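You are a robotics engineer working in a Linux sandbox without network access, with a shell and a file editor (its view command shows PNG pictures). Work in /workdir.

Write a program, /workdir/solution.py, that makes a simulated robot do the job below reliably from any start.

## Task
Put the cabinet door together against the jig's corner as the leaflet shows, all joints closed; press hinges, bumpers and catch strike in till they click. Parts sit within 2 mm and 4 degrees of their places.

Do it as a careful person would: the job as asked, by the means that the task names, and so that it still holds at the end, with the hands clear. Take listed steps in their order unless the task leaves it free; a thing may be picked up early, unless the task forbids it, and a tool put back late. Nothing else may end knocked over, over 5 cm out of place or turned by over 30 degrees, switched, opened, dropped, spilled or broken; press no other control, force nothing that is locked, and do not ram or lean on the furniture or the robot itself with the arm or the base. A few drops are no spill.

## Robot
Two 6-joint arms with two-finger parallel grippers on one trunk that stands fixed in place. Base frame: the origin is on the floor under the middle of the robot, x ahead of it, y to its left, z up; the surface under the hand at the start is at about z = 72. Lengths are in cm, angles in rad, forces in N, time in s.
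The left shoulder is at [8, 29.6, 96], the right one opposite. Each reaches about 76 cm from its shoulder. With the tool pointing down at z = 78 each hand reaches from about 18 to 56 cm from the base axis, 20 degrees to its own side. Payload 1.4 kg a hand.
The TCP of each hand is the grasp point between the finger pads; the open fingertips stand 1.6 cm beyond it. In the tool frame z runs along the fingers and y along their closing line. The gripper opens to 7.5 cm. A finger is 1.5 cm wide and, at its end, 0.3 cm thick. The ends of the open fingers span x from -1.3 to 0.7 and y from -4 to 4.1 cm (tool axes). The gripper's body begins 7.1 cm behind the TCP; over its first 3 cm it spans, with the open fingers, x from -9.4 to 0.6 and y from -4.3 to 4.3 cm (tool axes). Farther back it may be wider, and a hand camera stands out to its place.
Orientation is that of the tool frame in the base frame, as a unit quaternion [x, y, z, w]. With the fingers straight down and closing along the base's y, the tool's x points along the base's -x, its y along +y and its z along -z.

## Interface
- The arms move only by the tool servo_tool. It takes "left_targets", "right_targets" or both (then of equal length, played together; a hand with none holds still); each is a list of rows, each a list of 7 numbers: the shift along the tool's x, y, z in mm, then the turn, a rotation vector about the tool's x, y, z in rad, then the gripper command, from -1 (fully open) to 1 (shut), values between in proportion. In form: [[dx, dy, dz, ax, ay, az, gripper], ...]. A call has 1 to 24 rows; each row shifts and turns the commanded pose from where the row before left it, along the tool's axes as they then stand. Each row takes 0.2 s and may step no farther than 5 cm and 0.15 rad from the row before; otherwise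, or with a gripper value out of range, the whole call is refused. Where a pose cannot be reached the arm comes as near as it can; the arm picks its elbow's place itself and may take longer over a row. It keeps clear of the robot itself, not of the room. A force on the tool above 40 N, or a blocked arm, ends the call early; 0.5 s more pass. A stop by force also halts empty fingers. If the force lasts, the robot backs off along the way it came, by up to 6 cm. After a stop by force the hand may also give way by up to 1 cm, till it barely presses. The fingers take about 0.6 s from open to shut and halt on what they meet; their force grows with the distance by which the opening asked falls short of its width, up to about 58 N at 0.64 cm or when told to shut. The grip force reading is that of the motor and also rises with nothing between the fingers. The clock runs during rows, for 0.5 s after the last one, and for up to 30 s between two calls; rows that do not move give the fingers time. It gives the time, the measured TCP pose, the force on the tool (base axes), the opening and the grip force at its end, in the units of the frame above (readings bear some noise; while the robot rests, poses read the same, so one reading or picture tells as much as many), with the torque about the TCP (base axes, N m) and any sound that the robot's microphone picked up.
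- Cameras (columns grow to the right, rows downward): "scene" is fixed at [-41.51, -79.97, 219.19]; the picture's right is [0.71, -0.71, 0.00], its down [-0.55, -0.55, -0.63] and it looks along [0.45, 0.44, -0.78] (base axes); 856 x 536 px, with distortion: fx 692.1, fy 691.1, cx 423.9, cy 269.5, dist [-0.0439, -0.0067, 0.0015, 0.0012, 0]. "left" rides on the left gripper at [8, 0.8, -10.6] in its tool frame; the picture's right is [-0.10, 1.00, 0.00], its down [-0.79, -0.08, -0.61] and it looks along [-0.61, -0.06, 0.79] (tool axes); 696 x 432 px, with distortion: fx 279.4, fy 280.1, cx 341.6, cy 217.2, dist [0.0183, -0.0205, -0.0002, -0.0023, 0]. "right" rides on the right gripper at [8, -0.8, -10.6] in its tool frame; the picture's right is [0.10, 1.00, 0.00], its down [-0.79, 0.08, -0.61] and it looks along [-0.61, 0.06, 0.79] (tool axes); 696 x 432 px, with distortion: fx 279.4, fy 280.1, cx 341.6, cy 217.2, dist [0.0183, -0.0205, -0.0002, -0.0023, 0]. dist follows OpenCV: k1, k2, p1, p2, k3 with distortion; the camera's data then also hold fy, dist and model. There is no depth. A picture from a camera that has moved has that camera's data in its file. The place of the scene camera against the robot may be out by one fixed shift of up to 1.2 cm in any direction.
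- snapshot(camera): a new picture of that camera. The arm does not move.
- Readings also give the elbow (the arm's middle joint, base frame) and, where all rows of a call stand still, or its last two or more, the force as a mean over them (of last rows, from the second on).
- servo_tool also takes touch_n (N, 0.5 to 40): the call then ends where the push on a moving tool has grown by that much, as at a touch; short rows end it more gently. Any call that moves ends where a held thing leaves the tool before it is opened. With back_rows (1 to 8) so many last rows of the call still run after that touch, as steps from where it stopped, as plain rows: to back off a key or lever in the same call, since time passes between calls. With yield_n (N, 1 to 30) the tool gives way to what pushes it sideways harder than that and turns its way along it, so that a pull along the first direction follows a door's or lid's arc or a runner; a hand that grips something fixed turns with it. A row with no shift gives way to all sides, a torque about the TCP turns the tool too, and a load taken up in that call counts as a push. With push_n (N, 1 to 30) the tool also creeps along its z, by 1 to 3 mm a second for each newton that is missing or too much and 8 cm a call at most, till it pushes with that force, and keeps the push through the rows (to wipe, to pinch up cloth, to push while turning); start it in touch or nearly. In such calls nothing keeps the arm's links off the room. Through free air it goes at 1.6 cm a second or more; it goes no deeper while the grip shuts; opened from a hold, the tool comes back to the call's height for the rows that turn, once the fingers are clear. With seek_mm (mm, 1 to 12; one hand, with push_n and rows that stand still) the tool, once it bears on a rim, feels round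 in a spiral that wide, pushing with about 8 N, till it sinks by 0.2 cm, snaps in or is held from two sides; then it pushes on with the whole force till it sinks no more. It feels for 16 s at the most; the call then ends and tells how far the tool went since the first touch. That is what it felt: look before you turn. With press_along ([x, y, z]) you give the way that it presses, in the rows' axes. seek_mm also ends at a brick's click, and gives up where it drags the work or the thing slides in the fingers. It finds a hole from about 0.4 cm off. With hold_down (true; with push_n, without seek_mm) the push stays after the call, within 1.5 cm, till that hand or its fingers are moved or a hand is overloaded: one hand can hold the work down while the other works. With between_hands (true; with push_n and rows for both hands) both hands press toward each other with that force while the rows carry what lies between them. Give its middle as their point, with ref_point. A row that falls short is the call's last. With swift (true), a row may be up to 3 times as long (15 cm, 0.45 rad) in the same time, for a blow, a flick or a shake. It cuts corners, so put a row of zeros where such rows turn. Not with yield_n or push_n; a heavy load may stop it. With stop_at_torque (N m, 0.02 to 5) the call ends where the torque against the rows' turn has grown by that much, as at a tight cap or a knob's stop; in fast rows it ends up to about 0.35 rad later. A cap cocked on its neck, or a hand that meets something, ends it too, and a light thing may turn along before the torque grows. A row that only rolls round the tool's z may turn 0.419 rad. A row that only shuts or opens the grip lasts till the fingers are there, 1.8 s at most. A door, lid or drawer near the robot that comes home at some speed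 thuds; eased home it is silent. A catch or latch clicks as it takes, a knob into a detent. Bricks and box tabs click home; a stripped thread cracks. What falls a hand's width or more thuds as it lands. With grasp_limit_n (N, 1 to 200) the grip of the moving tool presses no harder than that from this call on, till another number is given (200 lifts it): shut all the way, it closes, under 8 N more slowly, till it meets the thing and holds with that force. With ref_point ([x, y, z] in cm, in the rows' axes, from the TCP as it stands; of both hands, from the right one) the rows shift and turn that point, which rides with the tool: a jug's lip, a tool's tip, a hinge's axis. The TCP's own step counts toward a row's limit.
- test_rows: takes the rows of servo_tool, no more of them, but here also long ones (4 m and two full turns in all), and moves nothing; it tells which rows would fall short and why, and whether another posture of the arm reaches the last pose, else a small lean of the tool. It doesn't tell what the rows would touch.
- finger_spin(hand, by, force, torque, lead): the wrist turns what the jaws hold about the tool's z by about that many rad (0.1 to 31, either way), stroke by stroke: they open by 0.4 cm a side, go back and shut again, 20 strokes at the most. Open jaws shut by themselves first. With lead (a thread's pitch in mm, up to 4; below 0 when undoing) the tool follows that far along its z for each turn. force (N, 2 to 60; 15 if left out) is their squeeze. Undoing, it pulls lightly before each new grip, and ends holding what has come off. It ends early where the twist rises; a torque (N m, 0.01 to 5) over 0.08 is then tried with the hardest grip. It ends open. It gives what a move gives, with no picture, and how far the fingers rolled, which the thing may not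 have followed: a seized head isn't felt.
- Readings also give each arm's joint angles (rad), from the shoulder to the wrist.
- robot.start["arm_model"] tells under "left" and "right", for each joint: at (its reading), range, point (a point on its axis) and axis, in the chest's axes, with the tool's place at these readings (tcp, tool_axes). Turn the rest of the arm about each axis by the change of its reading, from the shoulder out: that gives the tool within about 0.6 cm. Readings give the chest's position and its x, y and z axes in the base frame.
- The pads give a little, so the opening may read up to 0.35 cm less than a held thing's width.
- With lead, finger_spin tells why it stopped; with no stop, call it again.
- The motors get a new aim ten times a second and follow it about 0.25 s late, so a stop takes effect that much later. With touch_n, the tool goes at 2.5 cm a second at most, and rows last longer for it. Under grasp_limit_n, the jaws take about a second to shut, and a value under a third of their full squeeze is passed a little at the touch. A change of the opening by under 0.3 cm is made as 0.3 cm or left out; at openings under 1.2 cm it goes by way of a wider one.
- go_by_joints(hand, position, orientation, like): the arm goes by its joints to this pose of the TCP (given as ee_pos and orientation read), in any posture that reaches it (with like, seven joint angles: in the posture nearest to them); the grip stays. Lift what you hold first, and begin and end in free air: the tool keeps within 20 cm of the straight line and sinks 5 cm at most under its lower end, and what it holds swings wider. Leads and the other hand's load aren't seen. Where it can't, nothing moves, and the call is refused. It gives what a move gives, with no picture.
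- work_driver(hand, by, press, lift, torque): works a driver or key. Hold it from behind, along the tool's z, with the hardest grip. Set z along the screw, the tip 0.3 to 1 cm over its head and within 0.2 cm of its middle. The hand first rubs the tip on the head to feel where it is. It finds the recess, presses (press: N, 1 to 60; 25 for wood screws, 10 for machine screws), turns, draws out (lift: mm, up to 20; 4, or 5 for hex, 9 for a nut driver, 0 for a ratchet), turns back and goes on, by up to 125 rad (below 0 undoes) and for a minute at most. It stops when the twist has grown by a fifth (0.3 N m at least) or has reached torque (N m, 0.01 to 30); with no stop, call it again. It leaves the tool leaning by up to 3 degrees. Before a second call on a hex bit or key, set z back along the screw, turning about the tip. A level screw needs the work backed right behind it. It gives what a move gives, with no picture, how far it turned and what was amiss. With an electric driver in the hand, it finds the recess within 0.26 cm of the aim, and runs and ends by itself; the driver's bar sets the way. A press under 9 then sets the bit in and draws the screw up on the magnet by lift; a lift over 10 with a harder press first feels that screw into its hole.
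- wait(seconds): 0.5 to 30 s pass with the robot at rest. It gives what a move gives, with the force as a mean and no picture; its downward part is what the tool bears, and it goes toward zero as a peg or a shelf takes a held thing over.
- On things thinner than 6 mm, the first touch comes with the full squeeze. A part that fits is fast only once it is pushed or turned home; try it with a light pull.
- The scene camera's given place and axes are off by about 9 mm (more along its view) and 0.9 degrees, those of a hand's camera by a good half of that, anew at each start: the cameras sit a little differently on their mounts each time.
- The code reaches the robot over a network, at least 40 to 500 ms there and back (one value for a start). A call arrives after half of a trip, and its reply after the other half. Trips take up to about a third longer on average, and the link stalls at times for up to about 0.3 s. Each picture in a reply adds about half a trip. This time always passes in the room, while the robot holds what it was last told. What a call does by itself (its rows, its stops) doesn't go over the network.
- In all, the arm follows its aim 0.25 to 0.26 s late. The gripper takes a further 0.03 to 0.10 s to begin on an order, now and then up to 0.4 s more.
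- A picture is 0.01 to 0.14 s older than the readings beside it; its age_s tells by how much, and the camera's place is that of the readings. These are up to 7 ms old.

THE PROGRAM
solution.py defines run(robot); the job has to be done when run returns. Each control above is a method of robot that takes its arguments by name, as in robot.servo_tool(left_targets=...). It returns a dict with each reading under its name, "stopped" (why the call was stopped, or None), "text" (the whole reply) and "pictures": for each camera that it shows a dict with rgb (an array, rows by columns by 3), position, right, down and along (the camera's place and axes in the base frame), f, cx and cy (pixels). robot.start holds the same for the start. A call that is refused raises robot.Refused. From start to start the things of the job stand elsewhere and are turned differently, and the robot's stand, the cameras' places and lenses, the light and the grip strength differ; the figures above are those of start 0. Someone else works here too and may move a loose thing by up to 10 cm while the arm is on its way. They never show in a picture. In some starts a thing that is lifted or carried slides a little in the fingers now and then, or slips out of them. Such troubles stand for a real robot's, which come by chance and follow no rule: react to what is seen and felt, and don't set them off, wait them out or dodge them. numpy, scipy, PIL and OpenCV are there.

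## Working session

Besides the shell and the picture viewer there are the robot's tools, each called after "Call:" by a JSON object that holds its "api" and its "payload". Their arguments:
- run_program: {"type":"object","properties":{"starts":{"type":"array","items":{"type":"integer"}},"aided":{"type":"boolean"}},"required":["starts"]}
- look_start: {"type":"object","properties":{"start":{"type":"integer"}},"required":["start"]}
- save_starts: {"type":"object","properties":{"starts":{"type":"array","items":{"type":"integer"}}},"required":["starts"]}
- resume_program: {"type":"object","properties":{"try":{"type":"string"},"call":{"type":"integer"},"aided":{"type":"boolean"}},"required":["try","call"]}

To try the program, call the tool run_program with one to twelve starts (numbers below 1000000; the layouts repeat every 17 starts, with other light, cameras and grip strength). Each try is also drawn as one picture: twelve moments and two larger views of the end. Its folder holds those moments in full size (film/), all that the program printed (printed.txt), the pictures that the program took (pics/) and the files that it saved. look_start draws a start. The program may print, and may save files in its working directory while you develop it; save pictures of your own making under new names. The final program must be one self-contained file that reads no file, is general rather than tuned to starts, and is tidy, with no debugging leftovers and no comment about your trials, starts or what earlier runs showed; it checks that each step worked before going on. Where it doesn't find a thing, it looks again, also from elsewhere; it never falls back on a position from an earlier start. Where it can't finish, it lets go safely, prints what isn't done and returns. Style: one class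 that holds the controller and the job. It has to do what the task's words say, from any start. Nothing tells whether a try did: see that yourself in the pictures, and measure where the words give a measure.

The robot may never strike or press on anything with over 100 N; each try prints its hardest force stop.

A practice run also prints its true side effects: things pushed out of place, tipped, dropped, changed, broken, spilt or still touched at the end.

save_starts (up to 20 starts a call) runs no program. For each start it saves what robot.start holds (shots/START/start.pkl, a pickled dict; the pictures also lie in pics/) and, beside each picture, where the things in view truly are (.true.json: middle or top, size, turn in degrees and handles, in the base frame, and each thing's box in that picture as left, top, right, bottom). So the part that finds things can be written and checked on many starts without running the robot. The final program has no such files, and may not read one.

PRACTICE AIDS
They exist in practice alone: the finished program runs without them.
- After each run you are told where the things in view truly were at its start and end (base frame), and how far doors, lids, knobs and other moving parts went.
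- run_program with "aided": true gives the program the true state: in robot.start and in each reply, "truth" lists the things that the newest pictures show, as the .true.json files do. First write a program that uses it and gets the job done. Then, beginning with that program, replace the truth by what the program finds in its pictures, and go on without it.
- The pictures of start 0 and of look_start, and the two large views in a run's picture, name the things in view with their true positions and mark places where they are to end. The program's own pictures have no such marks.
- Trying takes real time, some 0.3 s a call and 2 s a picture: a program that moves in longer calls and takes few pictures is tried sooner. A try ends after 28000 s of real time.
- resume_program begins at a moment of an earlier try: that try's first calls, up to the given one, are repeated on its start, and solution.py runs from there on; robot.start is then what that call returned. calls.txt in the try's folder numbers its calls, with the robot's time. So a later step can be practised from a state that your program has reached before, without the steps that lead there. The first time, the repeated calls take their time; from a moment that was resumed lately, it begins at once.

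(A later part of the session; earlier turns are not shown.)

```bash
cd /workdir/dev; wc -l src/*; cat src/00_head.py src/10_robot.py src/15_parts.py
```

```text
    81 src/00_head.py
   159 src/10_robot.py
   127 src/15_parts.py
   247 src/20_pictures.py
   131 src/25_fit.py
   277 src/30_find.py
   201 src/40_plan.py
   201 src/50_class.py
   892 src/60_handle.py
     4 src/99_run.py
  2320 total
"""Puts the plank door together in its jig and presses its hardware in.

Lengths are in cm. A pose is a 4 x 4 matrix in the base frame; most functions also take stacks of them.
The arms' readings are a few degrees off, so the job begins by calibrating both arms and their cameras
from pictures. Every part is then found in pictures, carried, pushed home and measured again.
"""
import contextlib
import itertools
from types import SimpleNamespace

import cv2
import numpy as np
from scipy import linalg, ndimage, optimize, sparse
from scipy.sparse.csgraph import connected_components
from scipy.spatial import ConvexHull
from scipy.spatial.transform import Rotation

X, Y, Z = np.eye(3)


# ---------------------------------------------------------------- poses

def pose(shift=(0, 0, 0), turn=(0, 0, 0)):
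    """The pose with this position and rotation vector."""
    shift, turn = np.broadcast_arrays(np.asarray(shift, float), np.asarray(turn, float))
    frame = np.zeros(shift.shape[:-1] + (4, 4))
    frame[..., :3, :3] = Rotation.from_rotvec(np.array(turn).reshape(-1, 3)).as_matrix().reshape(shift.shape + (3,))
    frame[..., :3, 3] = shift
    frame[..., 3, 3] = 1
    return frame


def turned(axis, degrees):
    return pose(turn=np.multiply.outer(np.radians(degrees), axis))


def inv(frame):
    back = np.zeros_like(frame)
    back[..., :3, :3] = np.swapaxes(frame[..., :3, :3], -1, -2)
    back[..., :3, 3:] = -back[..., :3, :3] @ frame[..., :3, 3:]
    back[..., 3, 3] = 1
    return back


def apply(frame, points):
    return np.asarray(points) @ np.swapaxes(frame[..., :3, :3], -1, -2) + frame[..., None, :3, 3]


def rotvec(frame):
    return Rotation.from_matrix(frame[..., :3, :3].reshape(-1, 3, 3)).as_rotvec().reshape(frame.shape[:-2] + (3,))


def nudged(frame, twist):
    """The pose shifted and turned about its own origin, both in base axes."""
    moved = pose(turn=twist[..., 3:]) @ frame
    moved[..., :3, 3] = frame[..., :3, 3] + twist[..., :3]
    return moved


def twist_between(start, end):
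    return np.concatenate([end[..., :3, 3] - start[..., :3, 3], rotvec(end @ inv(start))], -1)


def carried(start, end):
    """The matrix that turns a twist about one point into the same twist about another."""
    return np.block([[np.eye(3), np.cross(end - start, np.eye(3))], [np.zeros((3, 3)), np.eye(3)]])


def length(vectors):
    return np.linalg.norm(vectors, axis=-1)


def unit(vectors):
    return vectors / np.maximum(length(vectors), 1e-9)[..., None]


def grid(*axes):
    """All combinations of the given coordinates, one to a row."""
    return np.stack(np.meshgrid(*axes, indexing="ij"), -1).reshape(-1, len(axes)).astype(float)


# ---------------------------------------------------------------- the robot (the right arm mirrors the left)

HANDS = {"left": 1, "right": -1}
LINKS = np.array([[6, 30, 96], [2, 0, 0], [0, 0, 26.4], [24.5, 0, 6], [0, 0, -7.4], [0, 0, 0]])
AXES = np.array([-Z, Y, Y, Y, X, Z])
ZEROS = np.array([0, 0, 1, 1, 1, 0]) * np.pi / 2
# The elbow is kept short of full stretch, where the joints' friction reads as a force that stops the arm.
LIMITS = np.array([[-2.583, -1.536, 0.66, -1.536, 0.035, -2.059], [3.019, 2.059, 3.054, 1.536, 3.107, 2.059]])
WRIST = np.array([-4.4, 0, -16.63])
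LINK_WEIGHTS = 9.8 * np.array([1.5, 1.0, 0.45, 0.4, 0.7])
DOWN = turned(Y, 180)
FULL_OPENING = 7.5
FRICTION = np.array([3, 6, 5.5, 5, 4.5, 4]) / 1000  # how far each joint trails its command
STIFFNESS = np.array([75, 75, 75, 11, 11, 10]) * 100  # N cm for each rad that a joint is off its command
FINGERTIP = np.array([-0.15, 0, 1.5])

# A finger's sections: z, the x of its sloping edge, and its thickness. Its straight edge lies at FINGER_FRONT.
FINGER_FRONT = 0.57
FINGER = np.array([[1.6, -0.9, 0.27], [0.9, -1.2, 0.38], [-0.4, -2.3, 0.57], [-1.6, -3.4, 0.86], [-2.4, -4.2, 1.15],
                   [-6.0, -8.4, 2.5], [-7.1, -9.4, 2.6]])
# Straight edges of the fingers' outline as the left camera sees it: the finger's side and two points.
FINGER_EDGES = np.array([
    [-1, 0.609, -2.380, -5.216, 0.603, -0.888, -1.665], [-1, 0.575, -0.625, -0.594, 0.578, -0.273, 1.335],
    [-1, -1.188, 0.000, 0.785, -3.973, -0.163, -2.320], [-1, 0.421, -2.475, -6.256, -1.277, -2.474, -6.257],
    [1, 0.568, 0.874, -1.566, 0.570, 2.175, -4.661], [1, 0.547, 0.292, 1.336, 0.554, 0.602, -0.407],
    [1, -1.033, -0.007, 0.949, -3.364, 0.107, -1.641], [1, 0.387, 2.465, -5.747, 0.389, 2.466, -6.721],
    [1, 0.153, 2.531, -6.939, -0.582, 2.537, -6.935], [1, 0.628, -1.481, -6.440, 0.611, -2.730, -6.430]])

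# Each joint truly stands off its reading by a constant, by its give under load and by its backlash.
JOINT_ERRORS = np.array([[0] * 6, [0, 5e-4, 7e-4, 8e-3, 11e-3, 9e-3], [24e-4, 5e-4, 5e-4, 10e-4, 15e-4, 5e-4]])
JOINT_ERROR_SPREAD = np.array([[1e-4, 0.007, 0.007, 0.035, 0.035, 0.035], [1e-4] * 3 + [1e-3] * 3, [4e-4] * 6])
MOUNT_SPREAD = np.repeat([0.8, 0.012], 3)
VIEW_SPREAD = np.repeat([0.03, 0.0008], 3)


def mirrored(hand, frame):
    flip = np.array([1, HANDS[hand], 1, 1])
    return frame * flip * flip[:, None]


def aimed(x, y, z, yaw=0, pitch=0, lean=0):
    """A tool pose: fingers down, then leant to the left, pitched outward and turned about the vertical."""
    return pose([x, y, z]) @ turned(Z, yaw) @ turned(Y, -pitch) @ turned(X, lean) @ DOWN


def drawn_mount(hand):
    """The camera's pose in the tool frame by the robot's data."""
    side = HANDS[hand]
    right, along = np.array([-0.0975 * side, 0.9952, 0]), np.array([-0.6083, -0.0596 * side, 0.7915])
    axes = np.column_stack([right, np.cross(along, right), along])
    return pose([8, 0.8 * side, -10.6], Rotation.from_matrix(axes).as_rotvec())


def forward(hand, joints):
    """The frames of the six joints and of the tool."""
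    frame, frames = np.eye(4), []
    for i in range(6):
        frame = frame @ pose(LINKS[i], np.multiply.outer(joints[..., i] - ZEROS[i], AXES[i]))
        frames.append(frame)
    frames.append(frame @ DOWN @ pose(-WRIST))
    return mirrored(hand, np.stack(frames, -3))


def inverse(hand, tool):
    """The joint angles for a tool pose, elbow up. Out of reach, the elbow's angle falls outside its limits."""
    link = mirrored(hand, tool) @ pose(WRIST) @ DOWN
    x, y, z = np.moveaxis(link[..., :3, 3] - LINKS[0], -1, 0)
    swing = -np.arctan2(y, x)
    wrist = pose(turn=np.multiply.outer(swing, Z)) @ link
    pitch = np.arctan2(wrist[..., 0, 2], wrist[..., 2, 2])
    out = np.hypot(x, y) - LINKS[1, 0] - LINKS[4, 2] * np.sin(pitch)
    up = z - LINKS[4, 2] * np.cos(pitch)
    upper, fore = length(LINKS[2]), length(LINKS[3])
    bend = np.arccos(np.clip((out ** 2 + up ** 2 - upper ** 2 - fore ** 2) / (2 * upper * fore), -1, 1))
    lift = np.arctan2(out, up) - np.arctan2(fore * np.sin(bend), upper + fore * np.cos(bend))
    elbow = bend + np.arctan2(LINKS[3, 2], LINKS[3, 0])
    side = np.pi / 2 - np.arcsin(np.clip(wrist[..., 1, 2], -1, 1))
    roll = np.arctan2(wrist[..., 1, 0], wrist[..., 1, 1])
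    return np.stack([swing, lift, elbow, pitch + np.pi - lift - elbow, side, roll], -1)


def slack(joints):
    """How far the joint nearest to a limit is from it."""
    return np.minimum(joints - LIMITS[0], LIMITS[1] - joints).min(-1)


def jacobian(hand, frames, point):
    """For each joint, the twist that it gives to a point riding with the tool."""
    axes = HANDS[hand] * np.einsum("...jik,jk->...ji", frames[..., :6, :3, :3], AXES * [1, HANDS[hand], 1])
    return np.concatenate([np.cross(axes, point[..., None, :] - frames[..., :6, :3, 3]), axes], -1)


def bearing(arm, frames, force):
    """The joints' torques, in N cm, with which the arm's working point exerts a force."""
    levers = jacobian(arm.hand, frames, apply(frames[..., -1, :, :], [arm.point])[..., 0, :])[..., :3]
    return np.einsum("...ij,...j->...i", levers, force @ base_of(arm)[:3, :3])


def error_terms(arm, joints, force):
    """What JOINT_ERRORS are multiplied by. The arm's drift is the way that each joint last moved."""
    frames = forward(arm.hand, joints)
    origins = frames[..., :3, 3]
    centres = [(origins[..., i, :] + origins[..., i + 1, :]) / 2 for i in range(1, 5)]
    centres.append(apply(frames[..., 6, :, :], [[WRIST[0], 0, -10]])[..., 0, :])
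    torque = -(bearing(arm, frames, force) + sum(weight * jacobian(arm.hand, frames, centre)[..., 2] * (np.arange(6) <= i + 1)
                                                 for i, (weight, centre) in enumerate(zip(LINK_WEIGHTS, centres)))) / 100
    return np.stack([np.ones_like(torque), torque, np.clip(torque / 0.05 - arm.drift, -1, 1)], -2)


def finger_points(opening, sections=FINGER, across=(0, 1)):
    """Points on the outer and inner faces of both fingers, in the tool frame."""
    points = np.array([[FINGER_FRONT + (back - FINGER_FRONT) * part, opening / 2 + layer * thickness * (1 - part / 2), z]
                       for z, back, thickness in sections for part in across for layer in (0, 1)])
    return np.stack([points, points * [1, -1, 1]])


def base_of(arm):
    return pose(arm.state[24:27], arm.state[27:30])


def joints_for(arm, tools):
    """The joint angles that the arm reads with its tool truly at these poses, but for its give."""
    return inverse(arm.hand, inv(base_of(arm)) @ tools) - arm.state[:6]


def tool_for(arm, joints):
    return base_of(arm) @ forward(arm.hand, joints + arm.state[:6])[..., -1, :, :]


def off_body(points):
    """How far points in the robot's frame are from its platform, the arms' feet and the mast."""
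    x, y, z = np.moveaxis(points, -1, 0)
    above = np.minimum(z - 85, np.minimum(np.hypot(x - 6, np.abs(y) - 30) - 7, np.hypot(x, y) - 9))
    return np.maximum(np.maximum(x - 16.8, np.abs(y) - 44.5), above)


def eased(count):
    parts = np.linspace(0, 1, count + 1)
    return 0.4 * parts + 0.6 * parts ** 2 * (3 - 2 * parts)


def between(arm, start, end, parts):
    """Poses between two, as the joints turn evenly; where the tool turns little, it keeps to the straight line."""
    parts = parts[:, None]
    path = tool_for(arm, joints_for(arm, start) * (1 - parts) + joints_for(arm, end) * parts)
    if length(twist_between(start, end)[3:]) < 0.3:
        path[:, :3, 3] = start[:3, 3] * (1 - parts) + end[:3, 3] * parts
    return path


def reachable_steps(start, path):
    """The path with its first poses drawn toward the start, so that no step is longer than a row may be."""
    path = path.copy()
    for i, goal in enumerate(path):
        step = twist_between(start, goal)
        start = path[i] = nudged(start, step / max(1, length(step[:3]) / 4.9, length(step[3:]) / 0.148))
    return path


# ---------------------------------------------------------------- the parts
# The jig's frame is the world: its origin is the inner corner on the plate, x runs to the far fence, y to the left one.

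BENCH = -0.6
TABLE, WOOD, WHITE, PLATE, METAL, RUBBER = range(6)


def box(x, y, z, bevel=0.0):
    cuts = (1 - np.eye(3)) * bevel if bevel else np.zeros((1, 3))
    return np.concatenate([grid(*([low + cut, high - cut] for (low, high), cut in zip((x, y, z), row))) for row in cuts])


def lathe(profile, x=0.0, y=0.0, sides=16):
    """Points round an upright axis; the profile lists radii and heights."""
    angles = np.arange(sides) * 2 * np.pi / sides
    return np.array([[x + r * np.cos(angle), y - r * np.sin(angle), z] for r, z in profile for angle in angles])


def rim(corners, closed=True, spacing=0.45, trim=0.25):
    """Points and directions along a polygon's sides. Seen from above, the light face lies to their left."""
    corners, rows = np.asarray(corners, float), []
    for start, end in zip(corners[:None if closed else -1], np.roll(corners, -1, 0)):
        span = length(end - start)
        places = np.linspace(trim, span - trim, int(span / spacing) + 1) if span > 3 * trim else [span / 2]
        rows += [[start + (end - start) * place / span, (end - start) / span] for place in places]
    return np.array(rows)


def top_rim(piece):
    (x0, y0, _), (x1, y1, z) = piece.min(0), piece.max(0)
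    return rim([[x0, y0, z], [x1, y0, z], [x1, y1, z], [x0, y1, z]])


def shape(name, colour, pieces, rests=(0,), rims=None, turns=(0,), lengthwise=0 * X, marks=(), **more):
    """A kind of thing: convex pieces, the tilts about its y at which it rests, and the turns that leave it the same."""
    points = np.concatenate(pieces)
    rests = np.array([pose(-apply(tilt, points)[:, 2].min() * Z) @ tilt for tilt in turned(Y, rests)])
    faces = [np.unique(ConvexHull(piece).equations.round(5), axis=0) for piece in pieces]
    return SimpleNamespace(name=name, colour=colour, pieces=pieces, faces=faces, points=points, rests=rests, rims=rims,
                           middle=(points.min(0) + points.max(0)) / 2, turns=turned(Z, turns), lengthwise=lengthwise,
                           marks=np.array(marks), **more)


def board(name, colour, size, holes=(), tongue=None):
    """A flat part with holes (x, y, radius) in its top.

    Its marks tell which way round it lies: they are spots in its holes, or where its groove cuts into its tongue.
    """
    half = np.array(size) / 2
    pieces = [box(*np.column_stack([-half, half]))]
    rims = [top_rim(pieces[0])] + [rim(lathe([(r, half[2])], x, y, 24 if r > 1 else 8)) for x, y, r in holes]
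    marks = [[x + np.sign(x) * (r - 0.4), y, half[2]] for x, y, r in holes]
    if tongue is not None:
        pieces.append(tongue)
        marks += [[end * (half[0] + 0.38), 0.35 - half[1], tongue[:, 2].max()] for end in (-1, 1)]
    return shape(name, colour, pieces, rims=np.concatenate(rims), turns=(0,) if marks else (0, 180), half=half,
                 marks=marks, lengthwise=np.eye(3)[half.argmax()])


HINGE_STILE = board("hinge stile", WOOD, (5.5, 28, 1.9),
                    holes=[hole for y in (-8, 8) for hole in ((0.5, y, 1.75), (-0.45, y - 2.35, 0.4), (-0.45, y + 2.35, 0.4))])
CATCH_STILE = board("catch stile", WOOD, (5.5, 28, 1.9), holes=[(-1, y, 0.41) for y in (-11.5, 0, 11.5)])
RAIL = board("rail", WOOD, (12, 5, 1.9), tongue=box((-6.7, 6.7), (-1.75, 2.5), (-0.3, 0.3)))
PLANK = board("plank", WHITE, (4.4, 19.4, 0.6))
BLOCK = board("block", WOOD, (2.5, 13, 1.5))
HINGE = shape("hinge", METAL, rests=(0, -105), pieces=[
    lathe([(1.53, -1.2), (1.73, -0.95), (1.73, 0)]), lathe([(1.88, 0), (1.88, 0.1)]), box((-1.9, 0.3), (-3.1, 3.1), (0, 0.1)),
    *(lathe([(0.28, -1), (0.39, -0.8), (0.39, 0)], -0.95, y, 8) for y in (-2.35, 2.35)),
    box((0.27, 0.95), (-0.64, 0.64), (0, 2)), box((-0.1, 1.3), (-0.85, 0.85), (1.5, 6.6), 0.12)])
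BUMPER = shape("bumper", RUBBER, rests=(-90, 180, 0), turns=np.arange(-90, 90, 15), pieces=[
    lathe([(0.7, 0), (0.7, 0.85), (0.5, 1.1)]), lathe([(0.3, -0.9), (0.4, -0.75), (0.4, 0)])])
STRIKE = shape("catch strike", METAL, rests=(0, -90, 180, -54), turns=np.arange(-90, 90, 15), pieces=[
    lathe([(0.9, 0), (0.9, 0.93), (0.84, 1)]), lathe([(0.32, -0.8), (0.4, -0.68), (0.4, 0)])])
STRIPS = [box((-16.72, -6.3), (y - 0.6, y + 0.6), (0, 0.62)) for y in (-9, -19)]
FENCES = [box((0, 1.5), (-30.5, 1.5), (0, 1.2)), box((-26.5, 0), (0, 1.5), (0, 1.2))]
RACK = [box((x - 0.5, x + 0.5), (-53.7, -33.5), (BENCH, 0.3)) for x in (-10.2, -22.2)] + [box((-22, -10), (-34.5, -33.5), (BENCH, 0.3))]
JIG = shape("jig", PLATE, [box((-26.5, 1.5), (-30.5, 1.5), (BENCH, 0)), *STRIPS, *FENCES, *RACK], rims=np.concatenate(
    [*map(top_rim, STRIPS), rim([[-0.5, -30.5, 0], [-26.5, -30.5, 0], [-26.5, -0.5, 0]], False),
     rim([[0.07, -0.5, 0], [0.07, -29.5, 0]], False)]))
LEAN = np.array([0.47, 0, 0.883])
LEAFLET = shape("leaflet", WHITE, [np.concatenate([grid(np.linspace(-21.3, 21.3, 9), np.linspace(0, 30, 7), [-0.3]) @ [Y, LEAN, X],
                                                   grid([5, 10, 15, 19], [-21.3, 21.3], [0, 0.3])])],
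                rims=rim([21 * Y + 14 * LEAN, 21 * Y, -21 * Y, -21 * Y + 14 * LEAN], False))
BOARDS = HINGE_STILE, CATCH_STILE, RAIL, RAIL, PLANK, PLANK, PLANK
HARDWARE = HINGE, HINGE, BUMPER, BUMPER, STRIKE
LOOK_ALIKE = {WOOD: [WOOD], WHITE: [WHITE], METAL: [WHITE, METAL, RUBBER], RUBBER: [METAL, RUBBER]}


# The boards in the leaflet's order: each one's place, where it may be let go from there, and the pushes that take it home.
# The grooves are deeper than the planks need, so a push of no force is stopped by sight; each plank moves the last one on.
DOOR = [(HINGE_STILE, pose([-2.75, -14, 0.95]), grid([-4.75, -6.75, -8.75], [-1.4], [0.62]), [(Y, 5), (X, 5), (Y, 5)]),
        (RAIL, pose([-11.5, -2.5, 0.95]), [[-1.8, -1, 0]], [(Y, 5), (X, 5)]),
        (PLANK, pose([-7.25, -14, 0.92]), [[-1.75, -2.6, 0]], [(Y, 3), (X, 0)]),
        (PLANK, pose([-11.58, -14, 0.92]), [[-1.45, -2.6, 0]], [(Y, 3), (X, 0)]),
        (PLANK, pose([-15.9, -14, 0.92]), [[-0.3, -2.9, 0]], [(X, 0), (Y, 3), (X, 0)]),
        (RAIL, pose([-11.5, -25.6, 0.95], np.pi * Z), [[-1.7, -1.6, 0]], [(X, 4), (Y, 0), (X, 5)]),
        (CATCH_STILE, pose([-20.25, -14, 0.95]), [[-1.55, -1.3, 0]], [(Y, 5), (X, 5)])]
# The hardware in the leaflet's order: the stile that takes it, and the mouth of its hole there.
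SEATS = [(HINGE, HINGE_STILE, [0.5, 8, 0.95]), (HINGE, HINGE_STILE, [0.5, -8, 0.95]), (STRIKE, CATCH_STILE, [-1, 0, 0.95]),
         (BUMPER, CATCH_STILE, [-1, 11.5, 0.95]), (BUMPER, CATCH_STILE, [-1, -11.5, 0.95])]
# Where the fingertips bear on it, from its middle, in two rounds: a push that is off the peg's line jams it.
PRESSES = np.array([[0 * X, 0.25 * X, -0.25 * X], [0 * Y, 0.25 * Y, -0.25 * Y]])


def thing_at(kind, frame):
    return SimpleNamespace(kind=kind, pose=frame, riders=[], tried=[], goal=None, home=False, clicked=False)


def top_of(thing):
    return apply(thing.pose, thing.kind.points)[:, 2].max()


def near_goal(thing):
    return thing.goal is not None and length((thing.goal - thing.pose)[:2, 3]) < 3


def near_jig(points, margin):
    """Whether any of these points is over the jig's plate or within a margin of it."""
    plate = JIG.pieces[0][:, :2]
    return (np.abs(points[..., :2] - plate.mean(0)) < np.ptp(plate, axis=0) / 2 + margin).all(-1).any(-1)


def shift_to(thing, frame):
    """Gives a thing a new pose; the hardware that sits in it goes along."""
    for rider in thing.riders:
        rider.pose = frame @ inv(thing.pose) @ rider.pose
    thing.pose = frame
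```

```bash
cd /workdir/dev; cat src/40_plan.py; cat src/99_run.py
```

```text
# ---------------------------------------------------------------- room to move

RADII = np.array([0, 0.125, 0.25, 0.5, 1, 2], np.float32)
ATTITUDES = aimed(0, 0, 0, *grid(np.arange(-180, 180, 15), np.arange(-45, 61, 15), np.arange(-45, 46, 15)).T)
FLAT_ATTITUDES = aimed(0, 0, 0, *grid(np.arange(-180, 180, 10), [-15, 0, 15], [-67, -60, -53, 53, 60, 67]).T)


def raise_map(heights, thing):
    """Raises a height map to the thing's upper faces."""
    for piece, faces in zip(placed(thing.kind, thing.pose), thing.kind.faces):
        first, last = (np.clip((ends[:2] - MAP_LOW) / CELL + 1, 0, heights.shape).astype(int)
                       for ends in (piece.min(0) - CELL, piece.max(0)))
        patch = heights[first[0]:last[0], first[1]:last[1]]
        faces = faces @ inv(thing.pose)
        slopes = np.where(faces[:, 2] < 0, np.minimum(faces[:, 2], -1e-3), np.maximum(faces[:, 2], 1e-3))
        places = MAP_LOW + CELL * grid(*map(np.arange, first, last))
        levels = -(places @ faces[:, :2].T + faces[:, 3] - 0.02) / slopes
        top, bottom = levels[:, slopes > 0].min(1), levels[:, slopes < 0].max(1)
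        np.maximum(patch, np.where(top >= bottom, top - 0.02, BENCH).reshape(patch.shape), out=patch, casting="unsafe")


def grown(heights):
    """The height map with everything on it made wider by each of RADII."""
    discs = [cv2.getStructuringElement(cv2.MORPH_ELLIPSE, (2 * round(radius / CELL) + 1,) * 2) for radius in RADII]
    return np.stack([cv2.dilate(heights, disc) for disc in discs], -1)


def gaps(relief, points):
    """How far points are from what the map shows. Height counts double, as it is the better known."""
    return np.minimum(RADII, 2 * (points[..., 2:].astype(np.float32) - under(relief, points))).max(-1)


def gripper_points(opening):
    """Points on the gripper, its camera and its wrist, and how many times more room than the fingertips each wants."""
    levels = [1.6, 1.25, 0.9, 0.3, -0.4, -1, -1.6, -2.4, -3.5, -4.7, -6]
    sections = np.column_stack([np.interp(levels, FINGER[::-1, 0], column[::-1]) for column in FINGER.T])
    points = np.concatenate([
        *finger_points(opening, sections, np.linspace(0, 1, 4)),
        grid(np.linspace(-10.7, 0.6, 5), np.linspace(-4.3, 4.3, 5), [-7.1]), grid([-10.7, -5, 0.6], [-4.6, 0, 4.6], [-10.1]),
        grid([6.5, 10.2], [-2.6, 0, 2.6], [-13.5, -8.9]), grid([3.5, 11.6], [-2.6, 0, 2.6], [-11]),
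        lathe([(4.5, -14), (4.5, -19)], WRIST[0], sides=8)])
    return points, np.interp(points[:, 2], [-7, 0], [4, 1])


def room(arm, relief, tools, opening, load=None, least_slack=0.04, in_flight=False):
    """The room round the gripper at these poses, by its tightest point; below zero if the arm cannot get there.

    A hand in flight strays from its path, so its fingers and its load then want as much room as the rest of it.
    """
    points, wants = gripper_points(opening)
    if in_flight:
        points, wants = points if load is None else np.concatenate([points, load]), 4
    flat, points = tools.reshape(-1, 4, 4).astype(np.float32), points.astype(np.float32)
    result, reached = np.full(len(flat), -1.0), np.flatnonzero(flat[:, 2, 2] < 0.5)
    reached = reached[(gaps(relief, apply(flat[reached], points[::23])) > -2).all(1)]
    joints = joints_for(arm, flat[reached])
    reached, joints = reached[slack(joints) > least_slack], joints[slack(joints) > least_slack]
    for first in range(0, len(reached), 500):
        batch = slice(first, first + 500)
        frames, spots = forward(arm.hand, joints[batch]), apply(flat[reached[batch]], points) - np.float32(0.5 * in_flight * Z)
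        body = off_body(apply(frames[:, -1], points[::2])).min(1)
        forearm = gaps(relief, (base_of(arm) @ frames[:, 3])[:, None, :3, 3] + 4 * np.r_[np.eye(3), -np.eye(3)]).min(1)
        result[reached[batch]] = np.min([(gaps(relief, spots) / wants).min(1), body / 2, forearm / 4], 0)
    return np.maximum(result, -1).reshape(tools.shape[:-2])


def strain(arm, tools):
    """A cost for postures near the joints' limits, across the trunk, stretched or folded."""
    joints = joints_for(arm, tools)
    elbow = np.interp(joints[..., 2], [0.7, 0.9, 2.6, 2.9], [1, 0, 0, 4])
    return 0.1 / np.maximum(slack(joints), 0.01) + 5 * np.maximum(joints[..., 0] - 0.8, 0) + elbow


def awkwardness(arm, relief, tools, opening, hover=2.5):
    """The cost of working at these poses, coming straight down to them; infinite where that cannot be done."""
    clear = room(arm, relief, tools, opening)
    costs, fine = np.full(clear.shape, np.inf), clear > 0.1
    reached = slack(joints_for(arm, pose(hover * Z) @ tools[fine])) > 0.03
    costs[fine] = np.where(reached, 0.5 / clear[fine] + strain(arm, tools[fine]), np.inf)
    return costs


def to_ease(arm, points):
    """The level shifts that bring points to the distance from the shoulder at which the arm works best."""
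    to_shoulder = ((base_of(arm) @ forward(arm.hand, arm.joints)[0])[:3, 3] - points) * (X + Y)
    return to_shoulder - 36 * unit(to_shoulder)


def route(arm, relief, goal, load):
    """The lowest way through free air to the goal, as poses to go to in turn."""
    ends = np.array([arm.tool, goal])
    least_slack = min(0.04, slack(joints_for(arm, ends)).min() - 0.02)

    def distance(start, end):
        return length(twist_between(start, end) * np.repeat([1, 12], 3))

    def shortfall(stops):
        path = np.concatenate([between(arm, *leg, np.linspace(0, 1, int(distance(*leg)) + 2)) for leg in zip(stops, stops[1:])])
        wanted = np.minimum(0.45, 0.2 * distance(ends[:, None], path).min(0) - 0.3)
        return (np.maximum(wanted - room(arm, relief, path, arm.opening, load, least_slack, in_flight=True), 0) ** 2).sum()

    ways = [[arm.tool, goal]]
    for back, up in sorted(grid([0, 3, 7, 12, 20], [0, 2, 4, 7, 11, 16, 22]).tolist(), key=sum)[1:]:
        rises = np.maximum(ends[:, 2, 3].min() + up - ends[:, 2, 3], 0)
        joints = joints_for(arm, pose(to_ease(arm, ends[:, :3, 3]) * back / 20 + np.outer(rises, Z)) @ ends)
        ways.append([arm.tool, *tool_for(arm, np.clip(joints, *LIMITS + [[0.05], [-0.05]])), goal])
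    costs = list(itertools.takewhile(bool, map(shortfall, ways)))
    return ways[len(costs) if len(costs) < len(ways) else np.argmin(costs + np.linspace(0, 0.01, len(ways)))]


# ---------------------------------------------------------------- grasps

def lowest(tools, opening=0):
    """How far the fingers reach down from the TCP."""
    return (finger_points(opening).reshape(-1, 3) @ np.swapaxes(tools[..., :3, :3], -1, -2))[..., 2].min(-1)


def board_grasps(kind, pitches):
    """Tool poses in a board's frame with the fingers on its long sides, what each costs, and the width between them."""
    depths, spans = ([0.7, 0.48], [0, 1.5, 3, 8.4]) if kind is PLANK else ([0.62, 1.4], np.array([0, 0.15, 0.3]) * kind.half.max())
    flip, pitch, depth, shift = grid([0, 180], pitches, depths, np.unique([spans, np.negative(spans)])).T
    tools = aimed(0, 0, 0, flip, pitch)
    tools[:, 0, 3] = shift - apply(tools, [[-0.15, 0, 1.3]])[:, 0, 0]
    tools[:, 2, 3] = kind.half[2] - depth - lowest(tools)
    costs = np.abs(shift) / 3 + (pitch / 30) ** 2 / depth + 1 / depth + (depth < 0.6) * (4 + shift ** 2)
    return turned(Z, 0 if kind is RAIL else 90) @ tools, costs, 2 * kind.half[:2].min()


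def arm_grasps(pitches):
    """The same for the sides of a hinge's arm."""
    flip, pitch, height, depth = grid([0, 180], pitches, [3.2, 4.4, 5.4], [0.6, 1.1]).T
    tools = pose(0.6 * X + np.outer(height, Z)) @ aimed(0, 0, 0, flip, pitch) @ pose(np.outer(depth - 1.6, Z) + 0.2 * X)
    return tools, np.abs(height - 4.2) / 2 + 1 / depth, 1.7


def under_pads(tools, points):
    """How far inside the fingers' outline these points lie, seen along the closing line."""
    x, _, z = np.moveaxis(apply(inv(tools), points), -1, 0)
    return np.min([1.6 - z, FINGER_FRONT - x, x - np.interp(z, FINGER[::-1, 0], FINGER[::-1, 1])], 0)


def end_on(middle, headings, depths, shifts):
    """Tool poses that close along a part's axis. They come from these headings, to these depths past the axis."""
    heading, flip, depth, shift = grid(headings, [0, 180], depths, shifts).T
    return (pose(middle * Z) @ turned(Z, heading) @ turned(Y, -90) @ turned(Z, 90 + flip)
            @ pose(np.outer(depth - 1.6, Z) + np.outer(shift + 0.2, X)))


def cup_grasps(headings):
    """Grasps across the rim of a hinge's cup and the pin next to it, clear of the foot of the arm."""
    tools = end_on(-0.55, headings, np.arange(-0.9, 0.7, 0.25), np.arange(-2.25, 2.3, 0.25))
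    rim_cover = under_pads(tools, lathe([(1.45, 0)], sides=48)).max(1)
    pin_cover = under_pads(tools, [[-0.95, -2.35, 0], [-0.95, 2.35, 0]]).max(1)
    foot = -under_pads(tools, grid([0.27, 0.6, 0.95], [-0.64, 0, 0.64], [0])).max(1)
    margin = np.minimum(foot, np.maximum(rim_cover, pin_cover + 0.15) + 0.5 * np.clip(np.minimum(rim_cover, pin_cover), -0.2, 0.3))
    return tools[margin > 0.35], 2 / margin[margin > 0.35], 1.25


def head_grasps(kind, pitches):
    """The same for the round head of a bumper or the strike; the more of its side the pads cover, the better."""
    radius, height = kind.pieces[0][16, ::2]
    flip, pitch, depth, shift = grid([0, 180], pitches, [0.15, 0.3, 0.5], [-0.25, 0, 0.25]).T
    tools = pose(height / 2 * Z) @ aimed(0, 0, 0, flip, pitch) @ pose(np.outer(depth - 1.6, Z) + np.outer(shift + 0.16, X))
    cover = np.clip(0.5 + under_pads(tools, np.linspace(0, height, 9)[:, None] * Z) / 0.5, 0, 1).mean(1)
    return tools[cover > 0.55], 8 * (1 - cover[cover > 0.55]), 2 * radius


def grasps_of(kind, spacing):
    """All grasps for a kind of thing, at pitches so many degrees apart, with their costs and widths."""
    pitches = np.arange(-180, 180, spacing)
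    if kind.rims is not None:
        families = [board_grasps(kind, pitches[np.abs(pitches - 5) < 52])]
    elif kind is HINGE:
        families = [arm_grasps(pitches[np.abs(pitches) < 166]), cup_grasps(pitches[np.abs(pitches) < 53])]
    else:
        families = [head_grasps(kind, pitches)]
    if kind is BUMPER:
        families.append((end_on(0.1, [0], [0.2], [-0.25, 0, 0.25]), np.tile([6, 4, 6], 2), 2))
    return [np.concatenate(part) for part in zip(*((tools, costs, np.full(len(tools), width)) for tools, costs, width in families))]


def outline(kind):
    """Points all round a thing, close enough together to check its room by."""
    if kind.rims is None:
        return kind.points[::3]
    counts = np.ceil(kind.half[:2] * 1.5).astype(int) + 1
    bottom = grid(*(np.linspace(-half, half, count) for half, count in zip(kind.half, counts)), [-kind.half[2]])
    return np.concatenate([kind.points, bottom[(np.abs(bottom[:, :2]) > kind.half[:2] - 0.01).any(1)]])


def levelled(thing):
    """The pose that a thing is taken by, and how much lower the fingers then go.

    A plank that leans is taken more nearly level than it lies, with the lower finger just on the bench.
    """
    if thing.kind is not PLANK or abs(thing.pose[2, 0]) < 0.1:
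        return thing.pose, 0
    tilt = np.arcsin(thing.pose[2, 0])
    frame = thing.pose @ pose(turn=(tilt - np.clip(tilt, -0.15, 0.15)) * Y)
    rise = max(apply(thing.pose, PLANK.points)[:, 2].min(), BENCH) + 0.35 - apply(frame, PLANK.points)[:, 2].min()
    return pose(rise * Z) @ frame, 0.2


def run(robot):
    DoorJob(robot).run()
```

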